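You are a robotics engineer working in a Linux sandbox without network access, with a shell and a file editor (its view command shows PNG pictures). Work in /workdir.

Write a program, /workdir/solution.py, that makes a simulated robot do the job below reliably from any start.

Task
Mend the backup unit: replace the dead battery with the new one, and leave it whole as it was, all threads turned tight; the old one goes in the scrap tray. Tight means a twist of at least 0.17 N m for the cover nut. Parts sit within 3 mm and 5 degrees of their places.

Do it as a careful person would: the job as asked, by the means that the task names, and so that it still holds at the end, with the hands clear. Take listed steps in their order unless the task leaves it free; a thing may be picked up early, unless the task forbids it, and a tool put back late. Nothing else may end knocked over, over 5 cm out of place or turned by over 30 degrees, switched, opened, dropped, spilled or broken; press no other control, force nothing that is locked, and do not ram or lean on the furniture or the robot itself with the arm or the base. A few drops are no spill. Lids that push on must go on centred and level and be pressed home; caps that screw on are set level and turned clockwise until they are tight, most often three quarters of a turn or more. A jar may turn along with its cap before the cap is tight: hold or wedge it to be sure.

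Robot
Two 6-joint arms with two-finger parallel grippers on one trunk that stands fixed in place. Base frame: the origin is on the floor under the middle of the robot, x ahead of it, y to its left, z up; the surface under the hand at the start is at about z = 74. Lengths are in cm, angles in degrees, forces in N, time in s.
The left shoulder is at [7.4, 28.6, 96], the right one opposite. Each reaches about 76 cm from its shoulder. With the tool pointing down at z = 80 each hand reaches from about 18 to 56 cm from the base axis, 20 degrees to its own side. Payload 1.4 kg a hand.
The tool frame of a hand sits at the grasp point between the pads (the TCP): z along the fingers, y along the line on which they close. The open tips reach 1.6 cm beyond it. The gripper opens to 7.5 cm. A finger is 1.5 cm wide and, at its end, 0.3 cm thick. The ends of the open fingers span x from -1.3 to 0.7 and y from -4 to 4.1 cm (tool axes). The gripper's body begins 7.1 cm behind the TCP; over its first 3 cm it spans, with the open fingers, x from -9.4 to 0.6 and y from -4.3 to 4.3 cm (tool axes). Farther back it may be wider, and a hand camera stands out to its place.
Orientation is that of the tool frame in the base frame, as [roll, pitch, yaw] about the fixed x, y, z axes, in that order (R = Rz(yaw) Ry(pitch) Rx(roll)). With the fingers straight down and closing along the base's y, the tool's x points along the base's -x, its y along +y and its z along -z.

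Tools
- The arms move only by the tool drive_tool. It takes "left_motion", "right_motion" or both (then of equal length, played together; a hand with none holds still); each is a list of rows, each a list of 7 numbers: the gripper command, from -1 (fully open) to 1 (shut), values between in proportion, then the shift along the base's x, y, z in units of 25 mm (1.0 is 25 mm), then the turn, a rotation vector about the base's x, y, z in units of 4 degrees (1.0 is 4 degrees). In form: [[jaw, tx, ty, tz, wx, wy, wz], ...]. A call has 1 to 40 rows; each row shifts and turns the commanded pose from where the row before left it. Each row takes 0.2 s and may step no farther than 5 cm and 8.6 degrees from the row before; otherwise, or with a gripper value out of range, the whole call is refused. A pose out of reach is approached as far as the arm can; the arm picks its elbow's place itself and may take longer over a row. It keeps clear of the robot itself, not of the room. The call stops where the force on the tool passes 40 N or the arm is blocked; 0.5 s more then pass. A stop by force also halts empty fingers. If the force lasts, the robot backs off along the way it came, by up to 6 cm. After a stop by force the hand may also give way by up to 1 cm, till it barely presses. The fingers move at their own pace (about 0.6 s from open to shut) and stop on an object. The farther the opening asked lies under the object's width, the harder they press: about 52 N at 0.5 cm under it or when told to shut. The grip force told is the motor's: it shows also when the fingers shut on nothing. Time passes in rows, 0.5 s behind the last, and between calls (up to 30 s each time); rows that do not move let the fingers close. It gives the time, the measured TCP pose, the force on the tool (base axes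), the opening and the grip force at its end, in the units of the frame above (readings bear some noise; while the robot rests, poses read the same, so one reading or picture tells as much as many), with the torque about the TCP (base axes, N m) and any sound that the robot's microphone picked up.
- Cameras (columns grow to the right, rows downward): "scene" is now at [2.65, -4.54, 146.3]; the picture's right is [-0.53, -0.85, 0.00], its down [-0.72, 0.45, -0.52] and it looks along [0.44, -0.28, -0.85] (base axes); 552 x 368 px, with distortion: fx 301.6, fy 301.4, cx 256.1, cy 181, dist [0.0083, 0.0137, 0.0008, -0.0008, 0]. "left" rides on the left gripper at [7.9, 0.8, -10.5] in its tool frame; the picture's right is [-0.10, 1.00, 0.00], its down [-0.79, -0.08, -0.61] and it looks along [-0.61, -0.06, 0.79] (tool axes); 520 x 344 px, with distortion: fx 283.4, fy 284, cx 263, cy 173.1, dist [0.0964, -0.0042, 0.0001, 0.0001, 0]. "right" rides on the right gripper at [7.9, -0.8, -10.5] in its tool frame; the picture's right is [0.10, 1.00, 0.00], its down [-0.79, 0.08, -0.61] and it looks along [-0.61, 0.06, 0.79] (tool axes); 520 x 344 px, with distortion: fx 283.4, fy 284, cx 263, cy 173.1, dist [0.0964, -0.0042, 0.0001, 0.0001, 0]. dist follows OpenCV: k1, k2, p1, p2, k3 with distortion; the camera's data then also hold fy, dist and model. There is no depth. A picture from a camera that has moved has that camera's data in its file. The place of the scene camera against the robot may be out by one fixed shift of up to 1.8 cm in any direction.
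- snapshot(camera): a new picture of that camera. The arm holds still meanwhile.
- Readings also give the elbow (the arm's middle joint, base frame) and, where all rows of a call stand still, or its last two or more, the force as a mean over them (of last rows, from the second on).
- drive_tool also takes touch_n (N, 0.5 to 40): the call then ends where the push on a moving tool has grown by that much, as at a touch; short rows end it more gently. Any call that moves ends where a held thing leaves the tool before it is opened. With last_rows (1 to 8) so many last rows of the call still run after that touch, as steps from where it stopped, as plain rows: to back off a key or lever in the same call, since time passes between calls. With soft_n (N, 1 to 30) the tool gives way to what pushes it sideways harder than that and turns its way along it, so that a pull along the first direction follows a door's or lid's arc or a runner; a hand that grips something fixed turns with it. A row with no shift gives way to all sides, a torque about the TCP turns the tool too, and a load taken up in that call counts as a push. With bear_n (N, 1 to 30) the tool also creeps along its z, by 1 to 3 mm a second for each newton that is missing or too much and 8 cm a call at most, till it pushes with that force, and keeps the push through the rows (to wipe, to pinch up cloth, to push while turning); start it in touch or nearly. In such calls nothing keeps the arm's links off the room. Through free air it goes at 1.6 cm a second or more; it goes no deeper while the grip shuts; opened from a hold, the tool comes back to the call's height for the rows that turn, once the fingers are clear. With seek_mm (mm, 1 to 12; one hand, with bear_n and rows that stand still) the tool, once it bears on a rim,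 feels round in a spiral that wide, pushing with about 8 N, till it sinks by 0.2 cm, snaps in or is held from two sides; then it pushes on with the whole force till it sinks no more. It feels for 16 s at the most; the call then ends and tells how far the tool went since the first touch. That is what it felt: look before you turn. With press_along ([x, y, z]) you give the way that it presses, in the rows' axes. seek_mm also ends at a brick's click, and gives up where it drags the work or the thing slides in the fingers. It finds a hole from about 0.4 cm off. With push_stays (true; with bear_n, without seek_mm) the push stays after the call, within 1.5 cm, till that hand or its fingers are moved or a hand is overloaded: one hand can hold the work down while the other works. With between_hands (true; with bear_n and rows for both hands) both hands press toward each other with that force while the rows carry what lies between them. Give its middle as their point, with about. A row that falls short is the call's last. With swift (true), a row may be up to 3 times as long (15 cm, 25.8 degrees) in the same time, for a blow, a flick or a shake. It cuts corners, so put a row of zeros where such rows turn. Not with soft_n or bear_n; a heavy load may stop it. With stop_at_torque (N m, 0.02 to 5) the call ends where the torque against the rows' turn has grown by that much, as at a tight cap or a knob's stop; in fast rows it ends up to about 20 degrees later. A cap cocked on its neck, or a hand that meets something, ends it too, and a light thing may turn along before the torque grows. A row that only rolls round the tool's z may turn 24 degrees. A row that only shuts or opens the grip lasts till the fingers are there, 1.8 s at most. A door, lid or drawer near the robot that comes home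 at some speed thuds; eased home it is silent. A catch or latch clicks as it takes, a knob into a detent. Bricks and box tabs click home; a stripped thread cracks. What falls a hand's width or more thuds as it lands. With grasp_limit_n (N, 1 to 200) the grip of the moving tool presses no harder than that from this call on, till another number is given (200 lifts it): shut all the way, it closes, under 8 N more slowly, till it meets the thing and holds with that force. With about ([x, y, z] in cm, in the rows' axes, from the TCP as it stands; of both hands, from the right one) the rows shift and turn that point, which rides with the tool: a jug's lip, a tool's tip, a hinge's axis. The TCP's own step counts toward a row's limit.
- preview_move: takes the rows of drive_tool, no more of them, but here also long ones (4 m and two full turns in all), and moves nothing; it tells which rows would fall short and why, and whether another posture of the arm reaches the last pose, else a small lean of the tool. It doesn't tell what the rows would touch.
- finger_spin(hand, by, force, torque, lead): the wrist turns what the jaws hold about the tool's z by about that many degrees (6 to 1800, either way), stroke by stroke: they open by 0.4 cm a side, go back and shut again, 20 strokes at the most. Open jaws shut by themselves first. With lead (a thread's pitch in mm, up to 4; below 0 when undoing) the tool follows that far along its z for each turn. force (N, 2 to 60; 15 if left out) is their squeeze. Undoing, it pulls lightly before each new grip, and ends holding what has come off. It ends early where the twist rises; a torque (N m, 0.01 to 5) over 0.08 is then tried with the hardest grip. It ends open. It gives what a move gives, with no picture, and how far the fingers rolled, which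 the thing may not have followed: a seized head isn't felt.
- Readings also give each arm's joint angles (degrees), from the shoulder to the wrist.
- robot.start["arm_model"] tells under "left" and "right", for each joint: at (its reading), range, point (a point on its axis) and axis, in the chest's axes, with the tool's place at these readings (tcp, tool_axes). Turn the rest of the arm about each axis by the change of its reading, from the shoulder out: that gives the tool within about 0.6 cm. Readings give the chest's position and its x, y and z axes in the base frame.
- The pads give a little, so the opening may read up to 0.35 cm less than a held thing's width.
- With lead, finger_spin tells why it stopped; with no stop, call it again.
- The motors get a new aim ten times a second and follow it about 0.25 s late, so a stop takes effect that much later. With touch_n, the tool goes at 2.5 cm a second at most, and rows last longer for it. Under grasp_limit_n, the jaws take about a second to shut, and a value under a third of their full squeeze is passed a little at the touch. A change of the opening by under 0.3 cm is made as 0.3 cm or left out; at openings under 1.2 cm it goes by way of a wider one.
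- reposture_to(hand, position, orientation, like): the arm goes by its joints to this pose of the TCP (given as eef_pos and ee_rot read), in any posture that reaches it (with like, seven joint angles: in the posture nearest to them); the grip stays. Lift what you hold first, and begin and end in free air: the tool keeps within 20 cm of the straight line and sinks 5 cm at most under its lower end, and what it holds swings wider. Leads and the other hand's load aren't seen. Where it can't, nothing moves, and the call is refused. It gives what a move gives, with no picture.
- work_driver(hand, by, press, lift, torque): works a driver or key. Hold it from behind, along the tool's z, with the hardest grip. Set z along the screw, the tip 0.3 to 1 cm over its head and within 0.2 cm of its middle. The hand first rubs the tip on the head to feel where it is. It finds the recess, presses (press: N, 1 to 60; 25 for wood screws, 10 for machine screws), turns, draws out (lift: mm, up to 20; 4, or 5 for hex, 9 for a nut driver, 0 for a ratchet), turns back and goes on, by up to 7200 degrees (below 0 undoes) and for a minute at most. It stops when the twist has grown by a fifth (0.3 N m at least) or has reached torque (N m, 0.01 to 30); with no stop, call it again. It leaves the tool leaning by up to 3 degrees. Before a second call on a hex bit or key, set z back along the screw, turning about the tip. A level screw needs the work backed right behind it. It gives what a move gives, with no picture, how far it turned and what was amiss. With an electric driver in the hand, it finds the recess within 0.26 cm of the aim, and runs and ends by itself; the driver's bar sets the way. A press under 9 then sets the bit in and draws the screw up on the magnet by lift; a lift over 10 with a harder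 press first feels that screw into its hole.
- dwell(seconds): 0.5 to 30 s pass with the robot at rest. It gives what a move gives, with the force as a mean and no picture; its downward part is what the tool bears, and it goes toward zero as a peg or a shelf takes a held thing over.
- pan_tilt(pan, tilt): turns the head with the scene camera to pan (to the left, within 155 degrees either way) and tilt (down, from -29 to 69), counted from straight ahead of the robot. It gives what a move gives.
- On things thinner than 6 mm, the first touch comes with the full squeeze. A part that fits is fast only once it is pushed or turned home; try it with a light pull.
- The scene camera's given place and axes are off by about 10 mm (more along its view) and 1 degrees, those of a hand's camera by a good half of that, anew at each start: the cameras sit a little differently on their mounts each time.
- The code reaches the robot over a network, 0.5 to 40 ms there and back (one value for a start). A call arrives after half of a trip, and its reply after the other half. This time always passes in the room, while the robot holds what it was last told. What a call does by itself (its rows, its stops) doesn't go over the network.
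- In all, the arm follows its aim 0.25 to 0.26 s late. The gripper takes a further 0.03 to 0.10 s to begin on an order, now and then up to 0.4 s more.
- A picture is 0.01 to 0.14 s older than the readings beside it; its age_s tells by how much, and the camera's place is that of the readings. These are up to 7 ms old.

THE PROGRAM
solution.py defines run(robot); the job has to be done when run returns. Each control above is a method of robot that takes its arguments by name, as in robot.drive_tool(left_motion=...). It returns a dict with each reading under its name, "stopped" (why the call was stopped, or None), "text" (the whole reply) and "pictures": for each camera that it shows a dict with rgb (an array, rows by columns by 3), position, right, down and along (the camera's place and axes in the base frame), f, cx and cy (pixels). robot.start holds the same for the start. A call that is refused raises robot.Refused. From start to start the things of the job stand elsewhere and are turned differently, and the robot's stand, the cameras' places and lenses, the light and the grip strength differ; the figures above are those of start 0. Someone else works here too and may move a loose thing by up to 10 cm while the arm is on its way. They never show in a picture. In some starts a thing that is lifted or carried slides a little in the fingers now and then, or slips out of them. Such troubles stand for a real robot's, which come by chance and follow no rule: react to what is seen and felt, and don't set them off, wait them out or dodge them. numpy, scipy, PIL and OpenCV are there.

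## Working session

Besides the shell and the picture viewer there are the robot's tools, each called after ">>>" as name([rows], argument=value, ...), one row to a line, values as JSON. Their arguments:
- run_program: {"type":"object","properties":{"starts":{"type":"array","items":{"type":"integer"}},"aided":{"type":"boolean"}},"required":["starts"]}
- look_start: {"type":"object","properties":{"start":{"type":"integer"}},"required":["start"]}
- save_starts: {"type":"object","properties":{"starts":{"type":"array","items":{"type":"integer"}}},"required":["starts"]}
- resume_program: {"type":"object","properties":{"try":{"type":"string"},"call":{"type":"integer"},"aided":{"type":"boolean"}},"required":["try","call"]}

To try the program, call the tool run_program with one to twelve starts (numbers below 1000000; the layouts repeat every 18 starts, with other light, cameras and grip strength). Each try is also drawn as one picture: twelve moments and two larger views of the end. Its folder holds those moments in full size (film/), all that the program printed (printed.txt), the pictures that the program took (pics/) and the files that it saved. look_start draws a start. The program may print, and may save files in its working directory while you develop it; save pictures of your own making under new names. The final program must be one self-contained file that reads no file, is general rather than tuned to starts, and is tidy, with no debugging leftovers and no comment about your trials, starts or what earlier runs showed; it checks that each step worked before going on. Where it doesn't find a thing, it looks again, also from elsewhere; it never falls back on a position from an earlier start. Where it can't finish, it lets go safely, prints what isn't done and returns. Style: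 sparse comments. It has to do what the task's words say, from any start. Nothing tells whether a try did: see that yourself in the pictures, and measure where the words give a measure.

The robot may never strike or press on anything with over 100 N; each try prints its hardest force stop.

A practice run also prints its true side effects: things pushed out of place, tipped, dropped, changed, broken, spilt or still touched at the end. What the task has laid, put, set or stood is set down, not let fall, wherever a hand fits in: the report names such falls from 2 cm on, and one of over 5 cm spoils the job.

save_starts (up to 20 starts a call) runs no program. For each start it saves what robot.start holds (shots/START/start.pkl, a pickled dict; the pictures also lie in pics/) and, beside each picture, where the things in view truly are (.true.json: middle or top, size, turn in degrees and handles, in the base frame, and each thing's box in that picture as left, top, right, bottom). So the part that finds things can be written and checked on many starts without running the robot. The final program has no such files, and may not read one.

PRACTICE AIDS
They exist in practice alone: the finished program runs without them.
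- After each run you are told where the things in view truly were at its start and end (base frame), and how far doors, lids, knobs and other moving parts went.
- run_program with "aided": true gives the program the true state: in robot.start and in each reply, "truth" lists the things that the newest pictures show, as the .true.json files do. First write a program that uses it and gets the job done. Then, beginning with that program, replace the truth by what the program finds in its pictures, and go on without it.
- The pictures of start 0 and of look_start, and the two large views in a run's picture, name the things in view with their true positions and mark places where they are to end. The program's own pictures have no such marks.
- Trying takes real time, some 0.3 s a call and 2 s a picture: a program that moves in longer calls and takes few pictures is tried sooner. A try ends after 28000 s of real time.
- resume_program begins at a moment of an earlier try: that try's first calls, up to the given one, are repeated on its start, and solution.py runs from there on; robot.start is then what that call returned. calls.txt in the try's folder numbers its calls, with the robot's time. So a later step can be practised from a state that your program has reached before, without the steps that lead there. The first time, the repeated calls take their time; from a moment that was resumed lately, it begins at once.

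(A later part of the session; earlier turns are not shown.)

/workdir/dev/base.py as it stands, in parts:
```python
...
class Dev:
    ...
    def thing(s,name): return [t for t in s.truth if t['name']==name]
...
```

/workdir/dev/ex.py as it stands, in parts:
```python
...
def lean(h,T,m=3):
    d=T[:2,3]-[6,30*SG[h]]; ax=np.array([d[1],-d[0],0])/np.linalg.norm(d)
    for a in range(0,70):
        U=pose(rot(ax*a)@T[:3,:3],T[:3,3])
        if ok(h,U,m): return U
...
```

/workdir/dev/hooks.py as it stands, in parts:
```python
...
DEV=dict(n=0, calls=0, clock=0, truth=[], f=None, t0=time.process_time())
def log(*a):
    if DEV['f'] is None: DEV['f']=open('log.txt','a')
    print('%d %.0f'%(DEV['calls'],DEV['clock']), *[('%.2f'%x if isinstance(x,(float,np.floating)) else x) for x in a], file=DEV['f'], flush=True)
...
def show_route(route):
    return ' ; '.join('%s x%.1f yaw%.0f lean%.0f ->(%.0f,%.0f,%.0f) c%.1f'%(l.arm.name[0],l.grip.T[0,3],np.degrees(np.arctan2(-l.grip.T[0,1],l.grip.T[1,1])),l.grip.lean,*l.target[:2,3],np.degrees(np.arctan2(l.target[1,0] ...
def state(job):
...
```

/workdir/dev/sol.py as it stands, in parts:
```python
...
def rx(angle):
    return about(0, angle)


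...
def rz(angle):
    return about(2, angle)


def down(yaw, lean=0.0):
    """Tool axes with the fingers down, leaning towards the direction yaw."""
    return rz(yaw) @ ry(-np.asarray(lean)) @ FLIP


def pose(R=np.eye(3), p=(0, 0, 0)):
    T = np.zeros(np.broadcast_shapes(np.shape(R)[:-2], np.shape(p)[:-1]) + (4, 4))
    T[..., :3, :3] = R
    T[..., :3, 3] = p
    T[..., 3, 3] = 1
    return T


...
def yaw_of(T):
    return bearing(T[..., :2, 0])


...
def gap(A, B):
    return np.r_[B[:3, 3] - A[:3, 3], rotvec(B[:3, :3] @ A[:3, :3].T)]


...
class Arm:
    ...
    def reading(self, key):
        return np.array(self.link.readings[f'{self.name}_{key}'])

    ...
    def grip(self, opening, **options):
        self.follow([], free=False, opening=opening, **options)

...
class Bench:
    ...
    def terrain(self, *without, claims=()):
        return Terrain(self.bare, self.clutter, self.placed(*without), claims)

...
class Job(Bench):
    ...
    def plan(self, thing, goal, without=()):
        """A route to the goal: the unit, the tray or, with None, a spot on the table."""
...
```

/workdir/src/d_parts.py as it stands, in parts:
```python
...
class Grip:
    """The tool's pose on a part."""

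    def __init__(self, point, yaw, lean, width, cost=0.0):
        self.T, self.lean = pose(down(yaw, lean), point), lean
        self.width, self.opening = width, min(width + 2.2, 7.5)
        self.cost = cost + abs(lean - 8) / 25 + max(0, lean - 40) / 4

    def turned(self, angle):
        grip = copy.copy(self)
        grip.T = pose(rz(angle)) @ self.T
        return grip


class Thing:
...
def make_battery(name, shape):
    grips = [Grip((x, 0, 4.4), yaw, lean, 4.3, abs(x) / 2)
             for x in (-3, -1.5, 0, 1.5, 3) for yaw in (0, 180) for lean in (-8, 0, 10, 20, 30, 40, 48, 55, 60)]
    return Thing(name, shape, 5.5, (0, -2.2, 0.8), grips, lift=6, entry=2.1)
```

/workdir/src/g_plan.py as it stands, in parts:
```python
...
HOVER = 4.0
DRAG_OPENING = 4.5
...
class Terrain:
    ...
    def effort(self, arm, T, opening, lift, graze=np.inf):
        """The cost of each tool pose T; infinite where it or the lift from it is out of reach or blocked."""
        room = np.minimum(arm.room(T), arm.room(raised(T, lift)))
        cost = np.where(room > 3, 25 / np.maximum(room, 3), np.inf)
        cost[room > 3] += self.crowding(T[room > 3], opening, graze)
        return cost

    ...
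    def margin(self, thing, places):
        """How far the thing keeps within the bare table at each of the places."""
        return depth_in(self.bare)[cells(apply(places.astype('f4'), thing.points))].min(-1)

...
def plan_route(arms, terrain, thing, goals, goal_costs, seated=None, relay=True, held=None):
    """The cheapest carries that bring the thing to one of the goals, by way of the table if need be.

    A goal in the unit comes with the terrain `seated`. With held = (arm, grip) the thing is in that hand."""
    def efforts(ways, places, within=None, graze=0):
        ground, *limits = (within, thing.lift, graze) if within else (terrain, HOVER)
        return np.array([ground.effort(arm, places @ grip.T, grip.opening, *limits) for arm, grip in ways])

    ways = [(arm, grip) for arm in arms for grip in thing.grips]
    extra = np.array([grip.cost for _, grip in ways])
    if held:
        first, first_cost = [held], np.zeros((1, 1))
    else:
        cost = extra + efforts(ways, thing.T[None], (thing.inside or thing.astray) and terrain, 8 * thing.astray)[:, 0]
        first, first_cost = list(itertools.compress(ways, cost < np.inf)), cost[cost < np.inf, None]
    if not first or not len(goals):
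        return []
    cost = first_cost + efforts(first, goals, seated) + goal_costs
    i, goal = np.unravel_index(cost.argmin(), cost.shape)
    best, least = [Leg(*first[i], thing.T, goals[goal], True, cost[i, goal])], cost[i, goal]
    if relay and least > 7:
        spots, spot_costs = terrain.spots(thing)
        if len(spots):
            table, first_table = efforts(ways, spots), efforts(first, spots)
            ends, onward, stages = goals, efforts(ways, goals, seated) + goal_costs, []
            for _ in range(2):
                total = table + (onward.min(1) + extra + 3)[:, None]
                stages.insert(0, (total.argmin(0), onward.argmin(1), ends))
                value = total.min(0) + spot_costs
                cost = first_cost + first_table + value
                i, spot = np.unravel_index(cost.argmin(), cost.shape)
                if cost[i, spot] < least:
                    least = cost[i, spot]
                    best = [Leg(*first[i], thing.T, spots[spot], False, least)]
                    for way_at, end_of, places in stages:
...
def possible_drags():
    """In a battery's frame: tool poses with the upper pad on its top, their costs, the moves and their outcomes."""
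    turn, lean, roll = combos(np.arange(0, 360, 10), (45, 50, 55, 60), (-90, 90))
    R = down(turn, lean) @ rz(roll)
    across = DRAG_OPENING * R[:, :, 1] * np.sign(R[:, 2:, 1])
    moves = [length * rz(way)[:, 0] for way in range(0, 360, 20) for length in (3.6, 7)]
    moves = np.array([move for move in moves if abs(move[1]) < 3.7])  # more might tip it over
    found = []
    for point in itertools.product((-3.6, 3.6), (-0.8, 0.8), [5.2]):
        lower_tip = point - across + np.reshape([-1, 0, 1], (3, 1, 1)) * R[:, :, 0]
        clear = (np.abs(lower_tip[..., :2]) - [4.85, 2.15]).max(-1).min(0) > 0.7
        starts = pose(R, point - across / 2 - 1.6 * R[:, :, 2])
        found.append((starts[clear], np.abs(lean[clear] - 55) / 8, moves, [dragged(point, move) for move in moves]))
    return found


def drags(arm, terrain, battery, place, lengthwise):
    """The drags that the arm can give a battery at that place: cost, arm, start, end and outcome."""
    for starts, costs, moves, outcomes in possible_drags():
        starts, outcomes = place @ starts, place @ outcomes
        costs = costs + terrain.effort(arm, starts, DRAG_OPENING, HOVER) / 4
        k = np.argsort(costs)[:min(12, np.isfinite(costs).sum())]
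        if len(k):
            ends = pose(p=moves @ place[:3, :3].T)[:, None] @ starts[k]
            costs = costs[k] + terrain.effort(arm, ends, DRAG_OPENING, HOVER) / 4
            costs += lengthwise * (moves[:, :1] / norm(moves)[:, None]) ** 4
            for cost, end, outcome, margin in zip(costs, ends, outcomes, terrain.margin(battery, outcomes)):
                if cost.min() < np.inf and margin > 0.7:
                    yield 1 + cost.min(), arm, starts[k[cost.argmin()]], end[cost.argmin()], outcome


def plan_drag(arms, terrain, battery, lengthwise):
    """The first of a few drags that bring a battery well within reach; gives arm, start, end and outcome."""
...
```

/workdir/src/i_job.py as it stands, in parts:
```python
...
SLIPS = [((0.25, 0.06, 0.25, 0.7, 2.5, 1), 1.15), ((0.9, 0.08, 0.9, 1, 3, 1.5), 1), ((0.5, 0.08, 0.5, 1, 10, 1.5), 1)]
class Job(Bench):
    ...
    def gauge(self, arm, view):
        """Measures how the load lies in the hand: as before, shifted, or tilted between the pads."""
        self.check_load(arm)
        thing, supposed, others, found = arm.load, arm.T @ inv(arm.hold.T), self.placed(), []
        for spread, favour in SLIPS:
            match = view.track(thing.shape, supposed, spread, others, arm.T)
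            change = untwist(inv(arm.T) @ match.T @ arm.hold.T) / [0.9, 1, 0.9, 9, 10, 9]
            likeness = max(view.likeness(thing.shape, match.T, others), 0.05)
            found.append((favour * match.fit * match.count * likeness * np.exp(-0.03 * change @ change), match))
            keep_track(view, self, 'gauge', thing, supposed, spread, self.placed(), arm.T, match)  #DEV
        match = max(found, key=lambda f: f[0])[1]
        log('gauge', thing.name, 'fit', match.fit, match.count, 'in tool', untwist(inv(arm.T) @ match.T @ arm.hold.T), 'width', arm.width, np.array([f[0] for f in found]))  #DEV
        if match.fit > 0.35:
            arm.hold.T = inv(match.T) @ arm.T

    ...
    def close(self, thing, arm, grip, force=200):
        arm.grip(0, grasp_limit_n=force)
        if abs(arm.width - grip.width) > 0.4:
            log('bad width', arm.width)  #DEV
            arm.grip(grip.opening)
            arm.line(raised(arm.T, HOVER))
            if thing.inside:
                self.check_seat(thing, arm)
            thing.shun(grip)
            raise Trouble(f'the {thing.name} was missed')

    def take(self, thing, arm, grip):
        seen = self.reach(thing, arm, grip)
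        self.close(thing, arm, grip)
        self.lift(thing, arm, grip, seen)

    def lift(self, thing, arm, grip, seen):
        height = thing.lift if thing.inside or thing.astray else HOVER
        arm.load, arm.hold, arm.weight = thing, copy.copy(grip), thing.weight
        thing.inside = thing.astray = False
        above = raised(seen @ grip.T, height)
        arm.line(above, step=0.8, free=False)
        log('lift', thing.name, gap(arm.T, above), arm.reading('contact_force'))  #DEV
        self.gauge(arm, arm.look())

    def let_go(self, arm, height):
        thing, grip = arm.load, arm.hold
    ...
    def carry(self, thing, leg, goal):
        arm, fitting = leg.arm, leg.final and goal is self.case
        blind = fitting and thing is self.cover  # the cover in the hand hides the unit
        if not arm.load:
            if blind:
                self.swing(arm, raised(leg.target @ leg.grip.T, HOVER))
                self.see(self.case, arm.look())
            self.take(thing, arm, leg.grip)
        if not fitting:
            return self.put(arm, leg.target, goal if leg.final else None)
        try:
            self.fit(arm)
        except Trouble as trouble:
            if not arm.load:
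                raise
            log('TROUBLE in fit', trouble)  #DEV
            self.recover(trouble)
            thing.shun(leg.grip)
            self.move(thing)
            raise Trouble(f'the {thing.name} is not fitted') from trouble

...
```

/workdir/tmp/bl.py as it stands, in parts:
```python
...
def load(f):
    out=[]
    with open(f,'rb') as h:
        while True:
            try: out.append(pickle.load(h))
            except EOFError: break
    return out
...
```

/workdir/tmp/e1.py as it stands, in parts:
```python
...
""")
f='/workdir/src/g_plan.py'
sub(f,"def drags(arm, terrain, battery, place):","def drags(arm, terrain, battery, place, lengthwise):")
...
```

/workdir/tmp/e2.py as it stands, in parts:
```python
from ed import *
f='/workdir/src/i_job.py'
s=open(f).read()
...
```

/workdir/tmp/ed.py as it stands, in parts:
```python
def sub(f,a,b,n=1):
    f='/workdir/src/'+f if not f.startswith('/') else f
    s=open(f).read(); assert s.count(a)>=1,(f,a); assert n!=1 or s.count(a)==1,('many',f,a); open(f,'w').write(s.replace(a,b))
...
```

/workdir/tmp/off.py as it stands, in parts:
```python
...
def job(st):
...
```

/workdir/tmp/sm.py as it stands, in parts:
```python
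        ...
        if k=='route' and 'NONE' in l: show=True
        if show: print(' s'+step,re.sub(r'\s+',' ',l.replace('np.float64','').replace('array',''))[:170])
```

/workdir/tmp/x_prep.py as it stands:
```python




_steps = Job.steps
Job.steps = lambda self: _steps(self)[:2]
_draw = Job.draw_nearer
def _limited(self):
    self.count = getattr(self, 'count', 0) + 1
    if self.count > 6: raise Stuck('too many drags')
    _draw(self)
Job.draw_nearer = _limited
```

```bash
cd /workdir/tmp; python mv.py 3 0.9 57:116:21 57:116:22 57:116:23 57:129:16 57:129:17 57:129:18; grep -E "push" ../runs/057_start129/log.txt ../runs/057_start122/log.txt ../runs/057_start115/log.txt ../runs/057_start124/log.txt -h | cut -c1-150
```

```text
46 86 push right [ 68.1  -16.6   78.27] [ 64.52 -16.28  78.27] [ 24.  68.  67.  -3. 120. -65.] expect [ 68.73 -13.65] -104.79
52 95 pushed 8.06 [-0.23  0.21 -0.4  -0.14  0.48  0.33] [-7.5 -3.4  9.6]
53 97 pushed [ 3.35 -1.  ] 0.85 [-0.18  0.1  -0.49] [7.5 2.  4.9]
55 99 pushed [ 3.55 -0.91] 1.78 [-0.17  0.08 -0.49] [8.6 0.9 5. ]
57 101 pushed [ 3.46 -0.86] 2.78 [-0.18  0.01 -0.46] [8.6 2.3 3.7]
59 103 pushed [ 3.41 -0.96] 3.66 [-0.14 -0.02 -0.46] [7.7 2.3 2.8]
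65 110 pushed to [ 68.89 -14.04] -104.13
65 110 push right [ 64.86 -16.27  78.27] [ 61.58 -14.8   78.27] [ 27.  66.  69.   3. 129. -55.] expect [ 66.64 -13.3 ] -123.88
70 119 pushed 8.06 [-0.16  0.07 -0.25  0.07  0.58  0.07] [-3.3 -1.7  7.7]
71 120 pushed [ 3.56 -0.96] 0.89 [-0.13  0.1  -0.32] [8.  1.5 4.3]
73 122 pushed [ 3.55 -0.81] 1.93 [-0.17  0.05 -0.32] [ 5.4 -0.5  3.8]
75 124 pushed [ 3.5 -0.9] 2.87 [-0.15  0.03 -0.31] [10.2  2.9  2.8]
77 126 pushed [ 3.47 -0.91] 3.82 [-0.06  0.01 -0.35] [6.4 1.1 3.8]
83 133 pushed to [ 66.94 -13.5 ] -124.11
50 91 push right [69.74 -5.25 78.27] [66.18 -5.79 78.27] [ 29.  75.  54.  -2. 107. -78.] expect [70.67 -2.23] -108.73
55 100 pushed 8.06 [-0.39  0.12 -0.22 -0.04  1.    0.44] [-9.6 -4.7  9.4]
56 102 pushed [ 3.47 -1.17] 0.68 [-0.27  0.07 -0.43] [6.8 1.8 4.8]
58 104 pushed [ 3.39 -1.  ] 1.52 [-0.18  0.07 -0.39] [11.5  6.4  3.2]
60 107 pushed [ 3.43 -1.15] 2.22 [0.2  0.08 0.43] [-0.1 -0.3  0.1]
62 109 pushed [ 3.21 -0.92] 3.15 [ 0.06  0.03 -0.3 ] [7.4 2.8 4. ]
64 111 pushed [ 3.5  -1.34] 3.66 [-0.06  0.05 -0.32] [10.3  5.1  3.3]
70 119 pushed to [71.24 -2.28] -104.11
70 119 push right [67.   -5.84 78.27] [63.41 -5.59 78.27] [ 31.  69.  66.  -8. 110. -75.] expect [68.57 -2.65] -121.49
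78 130 pushed 8.06 [-0.21 -0.34 -0.26 -0.23  0.11 -0.73] [-3.1  0.1  9.6]
79 132 pushed [ 4.01 -0.91] 0.54 [ 0.44 -0.18  0.47] [ 0.3 -0.5  0.2]
81 135 pushed [ 3.71 -0.74] 1.39 [-0.15  0.05 -0.24] [7.6 1.1 3.3]
83 137 pushed [ 3.83 -1.12] 2.11 [-0.02  0.07 -0.27] [6.  1.8 4.9]
85 139 pushed [ 3.83 -1.23] 2.73 [ 0.08  0.08 -0.25] [7.1 1.3 2.8]
87 140 pushed [ 3.88 -1.33] 3.25 [ 0.04  0.15 -0.3 ] [5.4 1.5 4.6]
93 148 pushed to [69.79 -2.4 ] -117.00
47 94 push left [68.71 14.59 78.74] [66.56 11.71 78.74] [ 6. 69. 59.  9. 75. 75.] expect [72.58  9.55] -27.06
52 103 pushed 8.06 [-0.34  0.06 -0.13 -0.11  0.63 -0.76] [-12.7   2.2  11.6]
53 105 pushed [-3.86 -1.04] 0.81 [-0.19  0.04 -0.19] [6.4 1.  6.9]
55 106 pushed [-3.54 -1.28] 1.38 [-0.3  -0.36 -0.19] [6.  1.  5.4]
61 114 pushed to [74.25 11.15] -46.14
61 114 push left [69.89 15.5  78.74] [66.9  13.49 78.74] [ 5. 72. 53. 13. 75. 75.] expect [72.24  9.97] -26.14
66 122 pushed 8.06 [-0.19  0.06  0.12  0.06  0.08 -0.34] [-3.2  1.5  9.1]
67 124 pushed [-3.77  0.69] 0.78 [0.05 0.35 0.02] [7.9 2.3 5.4]
69 126 pushed [-3.81  0.82] 1.52 [-0.27  0.1  -0.34] [5.1 1.1 6.5]
71 127 pushed [-4.12  0.2 ] 1.95 [-0.05  0.27 -0.35] [12.4  0.4  3.2]
73 129 pushed [-4.09  0.21] 2.41 [-0.12  0.22 -0.38] [3.7 1.5 6.5]
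75 131 pushed [-4.12  0.17] 2.83 [-0.11  0.17 -0.38] [6.2 1.4 4.3]
77 133 pushed [-4.11  0.17] 3.27 [-0.12  0.14 -0.38] [5.7 2.4 5.2]
83 140 pushed to [73.11 10.25] -34.45
44 80 push left [60.85 -1.57 78.27] [57.54 -2.99 78.27] [19. 70. 65. -3. 60. 66.] expect [61.62 -7.77] -57.00
50 95 pushed 8.06 [-0.3   0.02 -0.29  0.24  0.3  -0.2 ] [-5.   1.7  8.2]
51 96 pushed [-3.68 -1.09] 0.76 [-0.01  0.17 -0.3 ] [7.7 0.1 4.1]
53 98 pushed [-3.7  -0.88] 1.73 [-0.01  0.26 -0.28] [11.4  0.   3.3]
55 100 pushed [-3.77 -0.92] 2.66 [-0.25  0.18 -0.29] [7.1 1.5 5.4]
57 102 pushed [-3.81 -0.98] 3.40 [-0.05  0.31 -0.3 ] [7.3 1.2 5.2]
64 116 pushed to [62.23 -7.49] -61.99
```

View /workdir/tmp/a.png

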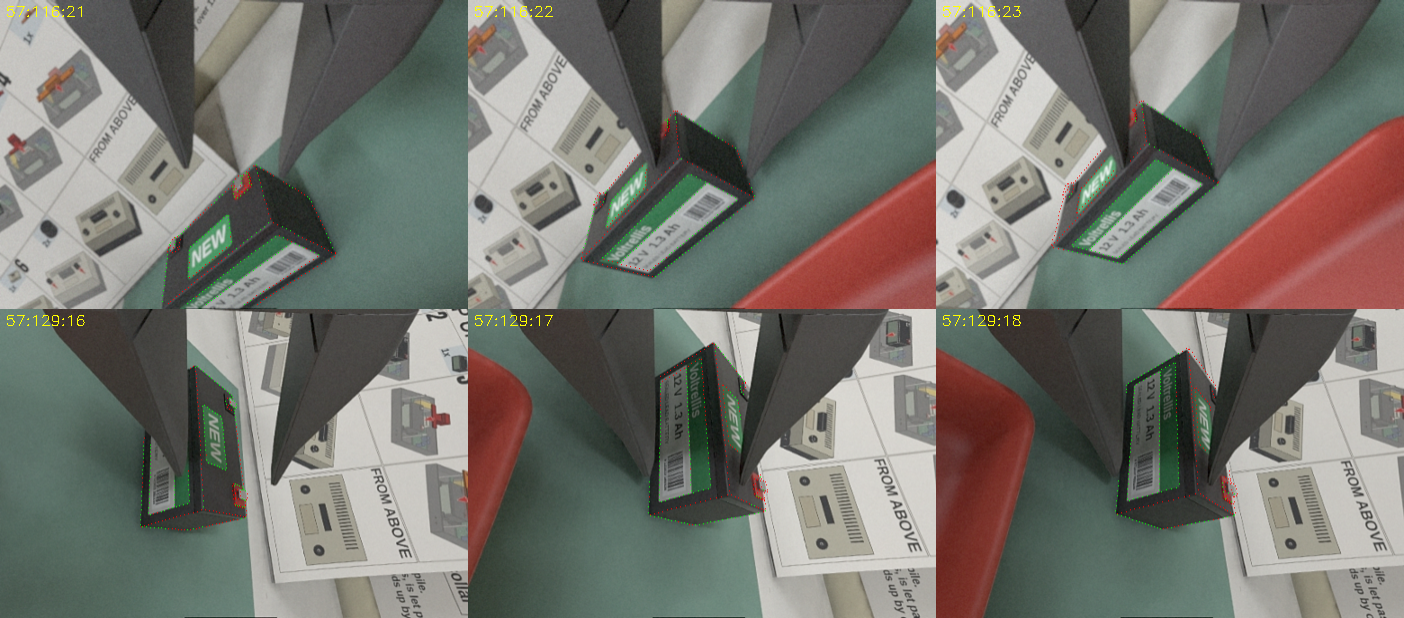

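```bash
cd /workdir; sed -n '/=== STEP 8/,$p' runs/057_start125/log.txt | sed 's/np.float64//g; s/array//g; s/  */ /g' | grep -v -E "travel" | cut -c1-200 | head -70
```

```text
311 570 === STEP 8 fit the new battery cpu 37
311 570 route new battery l x0.0 yaw-0 lean20 ->(50,19,-72) c2.2
315 579 snap 54 left
315 579 see new battery 0.40 fit 0.81 206 like 0.76 [-0.08 -0.28 -0. 0.12 0.07 0.66] err [-0.03 -0.26 -0. 0.44]
317 582 reach new battery [-0.03 -0.03 -0.04 -0.02 0.4 0.08]
319 586 lift new battery [ 0.09 -0.07 0.47 -0.26 -0.05 0.05] [ 0.6 -0.3 -8.4]
320 586 snap 55 left
320 586 gauge new battery fit 0.63 175 in tool [-0.15 -0. -0.05 0.84 -0.19 -0.07] width 4.28 [90.56 77.6 77.6 ]
321 590 STOPPED stopped in row 13 (left hand): the held thing left the tool; the commanded pose is now the measured one
321 590 DROPPED new battery [ 1.59 -0.41 8.65 -1.13 -4.29 0.01]
323 592 TROUBLE the new battery is not where it was
325 595 snap 56 left
327 599 snap 57 left
329 606 snap 58 left
329 606 fallen new battery 0.18 (([50.84, 19.82, 75.61]), ([ 32.73, -16.9 , -73.35]), ([-0.77, 0.66, 0.81, 33.89, 5.16, -3.72]), ([-0.59, 0.16, -0.38, -1.95]))
329 606 route new battery l x0.0 yaw-0 lean10 ->(50,19,-72) c9.9
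332 640 snap 59 left
332 640 see new battery 1 fit 0.48 204 like 0.48 [-0.14 0.07 0.63 -1.04 -1.32 2.7 ] err [-0.75 0.2 0.23 0.84]
336 646 reach new battery [-0.6 0.12 -0.85 0.32 1.78 -0.4 ]
337 648 TROUBLE the fingers are held off the new battery
337 648 route new battery l x0.0 yaw-0 lean30 ->(50,19,-72) c10.4
340 652 snap 60 left
340 652 see new battery 1 fit 0.54 191 like 0.62 [ 0.38 -0.12 -0.02 -2.74 -5.06 -0.88] err [-0.58 0.21 0.1 0.13]
344 659 reach new battery [-0.52 0.1 -1.15 0.45 1.89 -0.05]
345 660 TROUBLE the fingers are held off the new battery
345 660 route new battery l x-1.5 yaw-0 lean10 ->(50,19,-72) c10.6
348 665 snap 61 left
348 665 see new battery 1 fit 0.55 204 like 0.51 [ 0.33 0. 0.23 1.85 -2.39 0.77] err [-0.23 0.13 0.24 0.94]
353 672 reach new battery [-0. -0.1 -1.62 -1.47 1.43 -0.8 ]
354 674 TROUBLE the fingers are held off the new battery
354 674 route new battery l x1.5 yaw-0 lean10 ->(50,19,-72) c10.8
357 678 snap 62 left
357 678 see new battery 1 fit 0.49 166 like 0.39 [-0.64 0.76 0.57 5.84 -0.23 0.84] err [-1.17 0.65 0.73 1.93]
357 678 TROUBLE the new battery is not where it was
359 682 snap 63 left
361 686 snap 64 left
363 692 snap 65 left
363 692 fallen new battery 0.14 (([35.75, 12.53, 77.72]), ([ -0.14, -3.65, -174.19]), ([ 1.48, -15.95, 2.92, 1.53, -2.29, -102.28]), ([ -14.45, -6.35, 2.22, -102.23]))
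363 692 route new battery l x-3.0 yaw180 lean-8 ->(50,19,-72) c7.7
366 728 snap 66 left
366 728 see new battery 1 fit 0.09 184 like 0.12 [ 2.38 0.74 1.11 -4.76 -1.6 5.22] err [-12.17 -5.38 3.31 -96.99]
366 728 TROUBLE the new battery is not where it was
```

```bash
cd /workdir/tmp; python mv.py 3 0.9 57:125:56 57:125:57 57:125:58 57:125:59 57:125:60 57:125:62; python - <<'E'
import pickle
for i in (56,59,60,61,62,63):
    e=pickle.load(open(f'/workdir/runs/057_start125/snap{i:03d}.pkl','rb'))
    print(i,[t for t in e['truth'] if t['name']=='new battery'])
E
```

```text
56 [{'name': 'new battery', 'centre': [50.0, 19.0, 78.3], 'size': [9.7, 4.3, 5.6], 'yaw': -72.0, 'tilt': 47, 'foot_top_z': [74.8, 81.7]}]
59 [{'name': 'new battery', 'centre': [50.0, 19.0, 78.3], 'size': [9.7, 4.3, 5.6], 'yaw': -72.0, 'tilt': 47, 'foot_top_z': [74.8, 81.7]}]
60 [{'name': 'new battery', 'centre': [50.0, 19.0, 78.3], 'size': [9.7, 4.3, 5.6], 'yaw': -72.0, 'tilt': 46, 'foot_top_z': [74.8, 81.8]}]
61 [{'name': 'new battery', 'centre': [49.9, 19.0, 78.3], 'size': [9.7, 4.3, 5.6], 'yaw': -72.0, 'tilt': 42, 'foot_top_z': [74.8, 81.8]}]
62 [{'name': 'new battery', 'centre': [50.2, 19.0, 78.3], 'size': [9.7, 4.3, 5.6], 'yaw': -72.0, 'tilt': 56, 'foot_top_z': [74.9, 81.6]}]
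63 [{'name': 'new battery', 'centre': [50.2, 19.0, 78.3], 'size': [9.7, 4.3, 5.6], 'yaw': -72.0, 'tilt': 56, 'foot_top_z': [74.9, 81.6]}]
```

View /workdir/tmp/a.png

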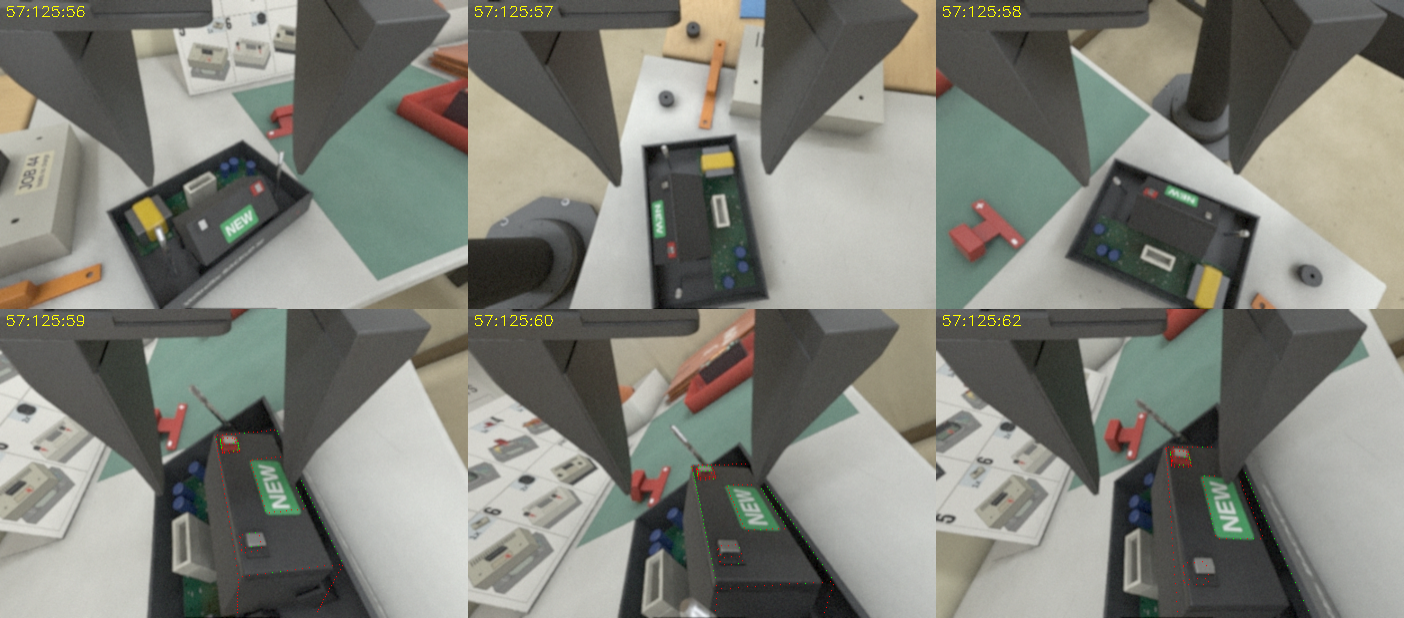

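```bash
cd /workdir; cat tmp/off.py; sed -n 14,220p src/a_geometry.py
```

```text
from mv import *
from lay import LAY
import sol
sol.log=lambda *a:None
class A(Arm):
    def __init__(s,n):
        s.name=n; s.side=1 if n=='left' else -1; s.offset=np.zeros(6); s.play=np.zeros(6); s.base=np.eye(4); s.load=None; s.raw=HOME
def view(st):
    if st in (0,1,3,6,7,9,13,16): return snap(f'20:{st}:3')
    if st in (4,12): return snap(f'26:{st}:1')
    v=View(pickle.load(open(f'/workdir/runs/006_start{st}/snap005.pkl','rb'))['pic'])
    v.hide([np.array([[x,s*y,z] for x in (14,34) for y in (38,47) for z in (101,125)],float) for s in (1,-1)]); return v
def job(st):
    j=Job.__new__(Job); j.arms=[A('left'),A('right')]
    j.case,j.tray=Thing('backup unit',CASE),Thing('scrap tray',TRAY)
    j.nuts=[make_nut(f'{side} nut',stud) for side,stud in zip(('left','right'),STUDS)]
    j.cover,j.bar,j.bridge=make_cover(),make_bar(),make_bridge(); j.dead,j.new=make_battery('dead battery',DEAD),make_battery('new battery',NEW)
    for p in (*j.nuts,j.cover,j.bar,j.bridge,j.dead): p.inside=True
    j.things=[j.case,j.tray,*j.nuts,j.cover,j.bar,j.bridge,j.dead,j.new]
    U,N,Tr=(standing(*p) for p in LAY[st]); j.note(j.case,U); j.new.T=N; j.tray.T=Tr
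    f=f'/workdir/tmp/ground{st}.pkl'
    if not os.path.exists(f):
        v=view(st); T,s=v.search(CLOSED,U[:3,3],5,np.eye(4),(),(),(.5,1,1)); v.camera[:3,3]-=T[:3,3]-U[:3,3]
        pickle.dump(bare_ground(v,j.placed()),open(f,'wb'))
    j.bare,j.clutter=pickle.load(open(f,'rb')); return j
UP = np.array([0.0, 0.0, 1.0])
FLIP = np.diag([-1.0, 1.0, -1.0])


class Trouble(Exception):
    """A step did not work."""


class Stuck(Exception):
    """An arm keeps running into something; it is not safe to go on."""


class Elsewhere(Trouble):
    """A thing is not where it was thought to be."""

    def __init__(self, thing):
        super().__init__(f'the {thing.name} is not where it was')
        self.thing = thing


# ---------------------------------------------------------------- geometry

def rot(vector):
    return Rotation.from_rotvec(vector, degrees=True).as_matrix()


def rotvec(R):
    return Rotation.from_matrix(R).as_rotvec(degrees=True)


def about(axis, angle):
    angle = np.radians(angle)
    i, j = (axis + 1) % 3, (axis + 2) % 3
    R = np.zeros(np.shape(angle) + (3, 3))
    R[..., axis, axis] = 1
    R[..., i, i] = R[..., j, j] = np.cos(angle)
    R[..., j, i] = np.sin(angle)
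    R[..., i, j] = -np.sin(angle)
    return R


def rx(angle):
    return about(0, angle)


def ry(angle):
    return about(1, angle)


def rz(angle):
    return about(2, angle)


def down(yaw, lean=0.0):
    """Tool axes with the fingers down, leaning towards the direction yaw."""
    return rz(yaw) @ ry(-np.asarray(lean)) @ FLIP


def pose(R=np.eye(3), p=(0, 0, 0)):
    T = np.zeros(np.broadcast_shapes(np.shape(R)[:-2], np.shape(p)[:-1]) + (4, 4))
    T[..., :3, :3] = R
    T[..., :3, 3] = p
    T[..., 3, 3] = 1
    return T


def standing(x, y, yaw, z=TABLE):
    return pose(rz(yaw), np.stack(np.broadcast_arrays(x, y, z), -1))


def raised(T, height):
    return pose(p=height * UP) @ T


def inv(T):
    R = np.swapaxes(T[..., :3, :3], -1, -2)
    return pose(R, -(R @ T[..., :3, 3:])[..., 0])


def apply(T, points):
    points = np.asarray(points, float)
    shift = T[..., None, :3, 3] if points.ndim > 1 else T[..., :3, 3]
    return points @ np.swapaxes(T[..., :3, :3], -1, -2) + shift


def norm(v):
    return np.linalg.norm(v, axis=-1)


def unit(v):
    return v / np.maximum(norm(v), 1e-9)[..., None]


def bearing(v):
    return np.degrees(np.arctan2(v[..., 1], v[..., 0]))


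def yaw_of(T):
    return bearing(T[..., :2, 0])


def levelled(T):
    return standing(T[0, 3], T[1, 3], yaw_of(T))


def gap(A, B):
    return np.r_[B[:3, 3] - A[:3, 3], rotvec(B[:3, :3] @ A[:3, :3].T)]


def twist(x):
    return pose(rot(x[..., 3:6]), x[..., :3])


def untwist(T):
    return gap(np.eye(4), T)


def shifted(T, d):
    """The pose that lies the gap d from T."""
    return pose(rot(d[..., 3:]) @ T[:3, :3], T[:3, 3] + d[..., :3])


def between(A, B, step, turn):
    d = gap(A, B)
    n = int(max(norm(d[:3]) / step, norm(d[3:]) / turn)) + 1
    return shifted(A, np.arange(1, n + 1)[:, None] / n * d)


def combos(*axes):
    return [a.ravel() for a in np.meshgrid(*axes, indexing='ij')]


# ---------------------------------------------------------------- kinematics

# The first joint's range is cut short where the upper arm would come up against the trunk.
LIMITS = np.array([[-148, 68], [-88, 118], [22, 175], [-87, 87], [2, 178], [-118, 118]], float)
UPPER_ARM, FOREARM, WRIST_LINK = 26.4, np.array([24.5, 0, 6]), 7.4
WRIST_TO_TCP = np.array([4.4, 0, 16.63])


def shoulder(side):
    return np.array([6.0, 30.0 * side, 96.0])


def fk(side, q):
    q = np.moveaxis(np.asarray(q), -1, 0)
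    R = rz(-side * q[0])
    p = shoulder(side) + R @ [2, 0, 0]
    for angle, link in ((q[1], UPPER_ARM * UP), (q[2] - 90, FOREARM), (q[3] - 90, -WRIST_LINK * UP)):
        R = R @ ry(angle)
        p = p + R @ link
    R = R @ rx(side * (q[4] - 90)) @ rz(side * q[5]) @ FLIP
    return pose(R, p + R @ WRIST_TO_TCP)


def ik(side, T):
    """Joint angles for tool poses; the elbow comes out overstretched where they are out of reach."""
    x, y, z = np.moveaxis(T[..., :3, 3] - T[..., :3, :3] @ WRIST_TO_TCP - shoulder(side), -1, 0)
    heading = np.arctan2(y, x)
    M = rz(-np.degrees(heading)) @ T[..., :3, :3] @ FLIP
    pitch = np.arctan2(M[..., 0, 2], M[..., 2, 2])
    r = np.hypot(x, y) - 2 + WRIST_LINK * np.sin(pitch)
    z = z + WRIST_LINK * np.cos(pitch)
    a, b = UPPER_ARM, norm(FOREARM)
    c = (r * r + z * z - a * a - b * b) / (2 * a * b)
    bend = np.arccos(np.clip(c, -1, 1))
    q2 = np.arctan2(r, z) - np.arctan2(b * np.sin(bend), a + b * np.cos(bend))
    q3 = bend + np.arctan2(FOREARM[2], FOREARM[0]) - np.maximum(c - 1, 0)
    q5 = np.pi / 2 - side * np.arcsin(np.clip(M[..., 1, 2], -1, 1))
    q6 = side * np.arctan2(M[..., 1, 0], M[..., 1, 1])
    return np.degrees(np.stack([-side * heading, q2, q3, pitch + np.pi - q2 - q3, q5, q6], -1))


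def slack(q):
    return np.minimum(q - LIMITS[:, 0], LIMITS[:, 1] - q).min(-1)


def jacobian(side, q, point=(0, 0, 0)):
    T = fk(side, np.vstack([q, q + 1e-3 * np.eye(6)])) @ pose(p=point)
    return 1e3 * np.array([gap(T[0], U) for U in T[1:]]).T


def rising(side, q):
    """Joint angles that take the tool straight up from q, 2 cm at a time, with the wrist kept still."""
    path = [q]
    for _ in range(13):
        J = jacobian(side, path[-1])[:3, :3]
        step = np.linalg.solve(J.T @ J + 0.002 * np.eye(3), 2 * J[2])
        path.append(np.clip(path[-1] + [*step, 0, 0, 0], LIMITS[:, 0] + 2, LIMITS[:, 1] - 2))


def eased(rows):
    """Fractions of a way that takes so many rows at full speed, starting and ending gently."""
    k = np.arange(1, int(rows) + 4)
    speed = np.minimum(k, k[::-1]).clip(0, 3)
    return np.cumsum(speed) / speed.sum()


def paced(side, corners):
    """Rows along a chain of joint angles."""
    corners = np.array(corners)
    rows = np.maximum(np.abs(np.diff(corners, axis=0)).max(1) / 7, norm(np.diff(fk(side, corners)[:, :3, 3], axis=0)) / 3.5)
    at = np.r_[0, np.cumsum(rows)]
    return np.transpose([np.interp(at[-1] * eased(at[-1]), at, q) for q in corners.T])
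```

```bash
cd /workdir; grep -n "    def \|^def \|^class " src/c_vision.py; sed -n '/    def track/,/    def likeness/p' src/c_vision.py | head -120
```

```text
3:class Shape:
6:    def __init__(self, origin=(0, 0, 0), step=0.3):
11:    def _edge(self, a, b, outward, rounding, weight, step):
16:    def box(self, x, y, z, colour, rounding=0.0, weight=1.0, step=None):
32:    def cylinder(self, x, y, radius, z, colour, weight=1.0, step=None):
45:    def plus(self, other, shift):
53:    def blocks(self):
59:    def cast(self, eye, rays):
82:def cast(scene, rays):
92:def sample(image, uv):
97:class Outline:
100:    def __init__(self, points, along, outward, step, weight):
105:class Match:
106:    def __init__(self, T, fit, count):
110:class View:
113:    def __init__(self, picture):
120:    def project(self, P):
130:    def shows(self, uv):
136:    def _outline(self, scene, frame):
168:    def _normals(self, outline, T):
175:    def _edges(self, outline, T, reach):
190:    def _gradients(self, outline, T, n):
197:    def _scores(self, outline, Ts, width):
206:    def _anneal(self, outline_at, prior, spread):
224:    def _refine(self, outline_at, T, prior, spread, reaches):
243:    def track(self, shape, T, spread, others=(), frame=None):
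250:        def outline_at(U):
253:        def merit(match):
262:    def flat(self, xs, ys, z):
268:    def likeness(self, shape, T, others=(), alone=False):
283:        def agreement(colour):
291:    def search(self, shape, centre, radius, rest, avoid, others, doubt):
330:    def fit_fingers(self, width, given):
338:    def hide(self, solids):
346:    def filled(self, other):
352:    def hide_fingers(self, width, mount):
363:def expected(colour):
367:def finger(side, width):
374:def finger_outline(width, mount):
    def track(self, shape, T, spread, others=(), frame=None):
        """Fits the shape's pose near T. The spread is that of shifts and turns in the frame."""
        to_camera, spread = inv(self.camera), np.array(spread, float)
        frame = T if frame is None else frame
        prior, inner = to_camera @ frame, inv(frame) @ T
        others = [(s, to_camera @ U) for s, U in others]

        def outline_at(U):
            return self._outline([(shape, U @ inner)] + others, U)

        def merit(match):
            return match.fit * min(1, match.count / 40) - 0.004 * ((untwist(inv(prior) @ match.T) / spread) ** 2).sum()

        starts = [prior, *self._anneal(outline_at, prior, spread)]
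        match = max((self._refine(outline_at, start, prior, spread, (5, 3, 2, 2)) for start in starts), key=merit)
        match.T = self.camera @ match.T @ inner
        self.marks = getattr(self, 'marks', []) + [getattr(match, 'marks', ([], []))]  #DEV
        return match

    def flat(self, xs, ys, z):
        """The picture's log colours on a level grid, and where it has any."""
        x, y = np.meshgrid(xs, ys, indexing='ij')
        uv = self.project(apply(inv(self.camera), np.stack([x, y, 0 * x + z], -1)))
        return sample(self.log, uv), self.shows(uv)

    def likeness(self, shape, T, others=(), alone=False):
```

```bash
cd /workdir; cp -r src tmp/src_057; cat > tmp/e3.py <<'E'
from ed import *
f='/workdir/src/d_parts.py'
sub(f,'''    """The tool's pose on a part."""

    def __init__(self, point, yaw, lean, width, cost=0.0):
        self.T, self.lean = pose(down(yaw, lean), point), lean
        self.width, self.opening = width, min(width + 2.2, 7.5)
''','''    """The tool's pose on a part. With a skew it is rolled about the part's length, and the pads meet it askew."""

    def __init__(self, point, yaw, lean, width, cost=0.0, skew=0):
        self.T, self.lean, self.skew = pose(rx(skew) @ down(yaw, lean), point), lean, skew
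        self.width, self.opening = width, min(width + 2.2 + abs(skew) / 12, 7.5)
''')
sub(f,'''    return Thing(name, shape, 5.5,''','''    grips += [Grip((x, -skew / 90, 4.2), yaw, lean, 4.3, abs(x) / 2 + 2 + abs(skew) / 6, skew)
              for x in (-3, 0, 3) for yaw in (0, 180) for lean in (0, 15, 30, 40) for skew in (-24, -12, 12, 24)]
    return Thing(name, shape, 5.5,''')
f='/workdir/src/g_plan.py'
sub(f,'''    ways = [(arm, grip) for arm in arms for grip in thing.grips]
    extra = np.array([grip.cost for _, grip in ways])
    if held:
        first, first_cost = [held], np.zeros((1, 1))
    else:
        cost = extra + efforts(ways, thing.T[None], (thing.inside or thing.astray) and terrain, 8 * thing.astray)[:, 0]
        first, first_cost = list(itertools.compress(ways, cost < np.inf)), cost[cost < np.inf, None]
    if not first or not len(goals):
        return []
    cost = first_cost + efforts(first, goals, seated) + goal_costs
''','''    def grip_costs(ways):
        return np.array([grip.cost for _, grip in ways])

    ways = [(arm, grip) for arm in arms for grip in thing.grips if not grip.skew]
    if held:
        first, first_cost = [held], np.zeros((1, 1))
    else:
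        first = ways if thing.inside else list(itertools.product(arms, thing.grips))
        within = (thing.inside or thing.astray) and terrain
        cost = grip_costs(first) + efforts(first, thing.T[None], within, 8 * thing.astray)[:, 0]
        first, first_cost = list(itertools.compress(first, cost < np.inf)), cost[cost < np.inf, None]
    if not first or not len(goals):
        return []
    cost = first_cost + efforts(first, goals, seated) + goal_costs
    cost[[bool(seated and grip.skew) for _, grip in first]] = np.inf
''')
sub(f,"total = table + (onward.min(1) + extra + 3)[:, None]","total = table + (onward.min(1) + grip_costs(ways) + 3)[:, None]")
sub(f,"(45, 50, 55, 60), (-90, 90))","(55, 60), (-90, 90))")
sub(f,"found.append((starts[clear], np.abs(lean[clear] - 55) / 8, moves,","found.append((starts[clear], moves,")
sub(f,"tool poses with the upper pad on its top, their costs, the moves and their outcomes.","tool poses with the upper pad on its top, the moves and their outcomes.")
sub(f,"for starts, costs, moves, outcomes in possible_drags():","for starts, moves, outcomes in possible_drags():")
sub(f,"costs = costs + terrain.effort(arm, starts, DRAG_OPENING, HOVER) / 4","costs = terrain.effort(arm, starts, DRAG_OPENING, HOVER) / 4")
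E
cd tmp; python e3.py; cd ..; python build.py lib; cat > tmp/h8.py <<'E'
from off import *
import sys
def short(r):
    return ' ; '.join('%s x%.0f lean%d skew%d'%(l.arm.name[0],l.grip.T[0,3],l.grip.lean,l.grip.skew) for l in r)+(' c%.1f'%r[0].cost if r else 'NONE')
for st in map(int,sys.argv[2:]):
    j=job(st); rng=np.random.default_rng(st); T0=j.new.T.copy(); out=[]
    for k in range(int(sys.argv[1])):
        for _ in range(200):
            a=rng.uniform(0,360); d=rz(a)@[rng.uniform(4,10),0,0]*(k>0)
            T=pose(p=d)@T0@pose(rz(rng.uniform(-15,15)*(k>0)))
            if k==0 or j.terrain(j.new).margin(j.new,T[None])[0]>1: break
        j.new.T=T; t=time.time()
        r=j.plan(j.new,j.case) or j.plan(j.new,j.case,(*j.nuts,j.cover,j.bar,j.bridge))
        s=short(r)
        if not r:
            try: a,s0,e,after=plan_drag(j.arms,j.terrain(j.new),j.new,1.5); s+=' drag'
            except Trouble: s+=' NODRAG'
        if k==0 or not r: out.append(f'  {k} {T[:2,3].round()} {yaw_of(T):.0f} {s} t{time.time()-t:.1f}')
    print(st,*out,sep='\n' if len(out)>1 else ' ')
E
cd tmp; (python h8.py 8 0 1 2 3 4 5 6 7 8 > o1.txt & python h8.py 8 9 10 11 12 13 14 15 16 17 > o2.txt; wait); cat o1.txt o2.txt
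```

```text
2077 lines
0   0 [ 32. -49.] 148 r x0 lean20 skew0 c2.1 t0.1
1   0 [58.  1.] -102 r x2 lean40 skew0 ; l x0 lean10 skew0 c11.4 t3.5
2   0 [57.  1.] -100 r x0 lean40 skew0 ; l x0 lean10 skew0 c10.4 t3.0
3
  0 [ 71. -14.] -85 NONE drag t0.5
  3 [76. -9.] -84 NONE drag t1.1
  5 [ 76. -15.] -81 NONE drag t1.1
  7 [ 77. -15.] -91 NONE drag t1.1
4   0 [56.  1.] -168 r x0 lean40 skew0 ; l x0 lean10 skew0 c9.0 t4.6
5   0 [71. -5.] -3 r x-3 lean55 skew0 ; l x0 lean20 skew0 c16.0 t2.3
6
  0 [ 72. -11.] -25 r x-3 lean40 skew24 ; l x0 lean10 skew0 c18.9 t2.0
  5 [ 75. -15.] -27 NONE drag t0.5
7
  0 [74. 11.] -47 l x-3 lean60 skew0 ; l x0 lean20 skew0 c17.5 t3.2
  2 [83. 11.] -38 NONE drag t0.5
  5 [81. 13.] -48 NONE drag t0.5
  6 [81.  7.] -47 NONE drag t0.9
8   0 [59. -6.] -91 r x0 lean30 skew12 ; l x0 lean20 skew0 c13.4 t3.1
9   0 [66. -9.] -129 r x3 lean40 skew0 ; l x0 lean20 skew0 c11.3 t2.9
10   0 [60.  0.] -72 r x0 lean15 skew24 ; l x0 lean10 skew0 c15.5 t3.3
11   0 [55. -5.] 151 l x0 lean40 skew0 c3.2 t0.1
12
  0 [60. -5.] -94 r x0 lean30 skew12 ; l x0 lean20 skew0 c13.1 t3.1
  5 [68. -1.] -90 NONE drag t0.5
13
  0 [68.  0.] -119 r x3 lean40 skew24 ; l x0 lean20 skew0 c19.0 t2.3
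  1 [68.  5.] -106 NONE drag t0.5
  3 [74. -0.] -110 NONE drag t0.5
  4 [74.  3.] -109 NONE drag t1.0
14
  0 [73. -2.] -92 NONE drag t0.9
  1 [78. -8.] -91 NONE NODRAG t0.2
  2 [68. -2.] -87 NONE drag t0.5
  3 [79. -3.] -93 NONE NODRAG t0.2
  4 [79. -6.] -94 NONE NODRAG t0.2
  5 [81. -5.] -78 NONE NODRAG t0.2
  6 [77.  6.] -87 NONE NODRAG t0.2
  7 [71.  6.] -86 NONE drag t0.8
15
  0 [69. 10.] -44 l x-2 lean48 skew0 ; l x0 lean10 skew0 c12.5 t1.6
  1 [78.  8.] -34 NONE drag t0.5
  3 [74.  6.] -52 NONE drag t0.5
16   0 [64. -7.] -77 r x0 lean15 skew24 ; l x0 lean20 skew0 c15.6 t2.9
17
  0 [72. -8.] 147 r x3 lean40 skew-24 ; l x0 lean20 skew0 c26.7 t2.6
  3 [77. -8.] 150 NONE drag t1.1
  4 [77. -8.] 137 NONE drag t1.1
  6 [ 80. -12.] 144 NONE drag t1.1
  7 [74. -2.] 158 NONE drag t0.5
```

```bash
cd /workdir; cat > tmp/e4.py <<'E'
from ed import *
f='/workdir/src/d_parts.py'
sub(f,"abs(x) / 2 + 2 + abs(skew) / 6, skew)","abs(x) / 2 + 7 + abs(skew) / 6, skew)")
f='/workdir/src/i_job.py'
sub(f,"        for spread, favour in SLIPS:\n","        for spread, favour in [((0.6, 0.6, 0.6, 10, 3, 3), 1)] if arm.hold.skew else SLIPS:\n")
sub(f,"        if abs(arm.width - grip.width) > 0.4:","        log('closed', arm.width, gap(thing.T @ grip.T, arm.T))  #DEV\n        if not -0.4 < arm.width - grip.width < 0.4 + abs(grip.skew) / 20:")
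sub(f,"""        thing.inside = thing.astray = False
        above =""","""        thing.inside = thing.astray = False
        above =""")
sub(f,"""        log('lift', thing.name, gap(arm.T, above), arm.reading('contact_force'))  #DEV
""","""        log('lift', thing.name, gap(arm.T, above), arm.reading('contact_force'))  #DEV
        if grip.skew and arm.width < grip.width + 0.15:  # the pads have turned it square to them
            arm.hold.T = pose(rx(-grip.skew) @ grip.T[:3, :3], grip.T[:3, 3] * [1, 0, 1])
""")
sub(f,"""            self.take(thing, arm, leg.grip)
        if not fitting:
""","""            self.take(thing, arm, leg.grip)
            if leg.grip.skew:  # how it has come to lie in the hand calls for a new plan
                return
        if not fitting:
""")
f='/workdir/dev/hooks.py'
sub(f,"lean%.0f ->","lean%.0f/%.0f ->"); sub(f,"l.grip.lean,*l.target","l.grip.lean,l.grip.skew,*l.target")
E
cd tmp; python e4.py; cd ..; python build.py tmp/x_prep.py; grep "=== STEP 1 " runs/057_start{116,124,125}/log.txt
```

```text
2094 lines
runs/057_start116/log.txt:46 83 === STEP 1 bring the new battery within reach cpu 16
runs/057_start124/log.txt:44 80 === STEP 1 bring the new battery within reach cpu 15
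runs/057_start125/log.txt:46 86 === STEP 1 bring the new battery within reach cpu 16
```

>>> resume_program(try="057_start116", call=46, aided=true)

```text
start 116: the program ran to its end; ended at 131 s after 25 calls; force stops 0; side effects: none; picture: runs/058_start116/film.png
truly, at the start (base frame, cm): backup unit case middle [53.0, 13.8, 78.9], turned -66.0 degrees; new battery middle [59.2, -5.5, 76.8], turned -91.0 degrees; backup unit cover middle [53.0, 13.8, 81.5], turned -66.0 degrees; cover nut middle [47.3, 19.1, 83.6], turned -66.0 degrees; cover nut middle [53.1, 5.9, 83.6], turned -66.0 degrees; scrap tray top [44.8, -17.2, 74.4], turned -86.0 degrees; scrap tray middle [44.8, -17.2, 75.7], turned -86.0 degrees
truly, at the end (base frame, cm): backup unit case middle [53.0, 13.8, 78.9], turned -66.0 degrees; new battery middle [41.8, 1.4, 76.8], turned -60.0 degrees; backup unit cover middle [53.0, 13.8, 81.5], turned -66.0 degrees; cover nut middle [47.3, 19.1, 83.6], turned -66.0 degrees; cover nut middle [53.1, 5.9, 83.6], turned -66.0 degrees; scrap tray top [44.8, -17.2, 74.4], turned -86.0 degrees; scrap tray middle [44.8, -17.2, 75.7], turned -86.0 degrees; backup unit leaflet middle [79.8, 9.9, 87.3], turned -86.0 degrees
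The battery is replaced and the unit is closed.
```

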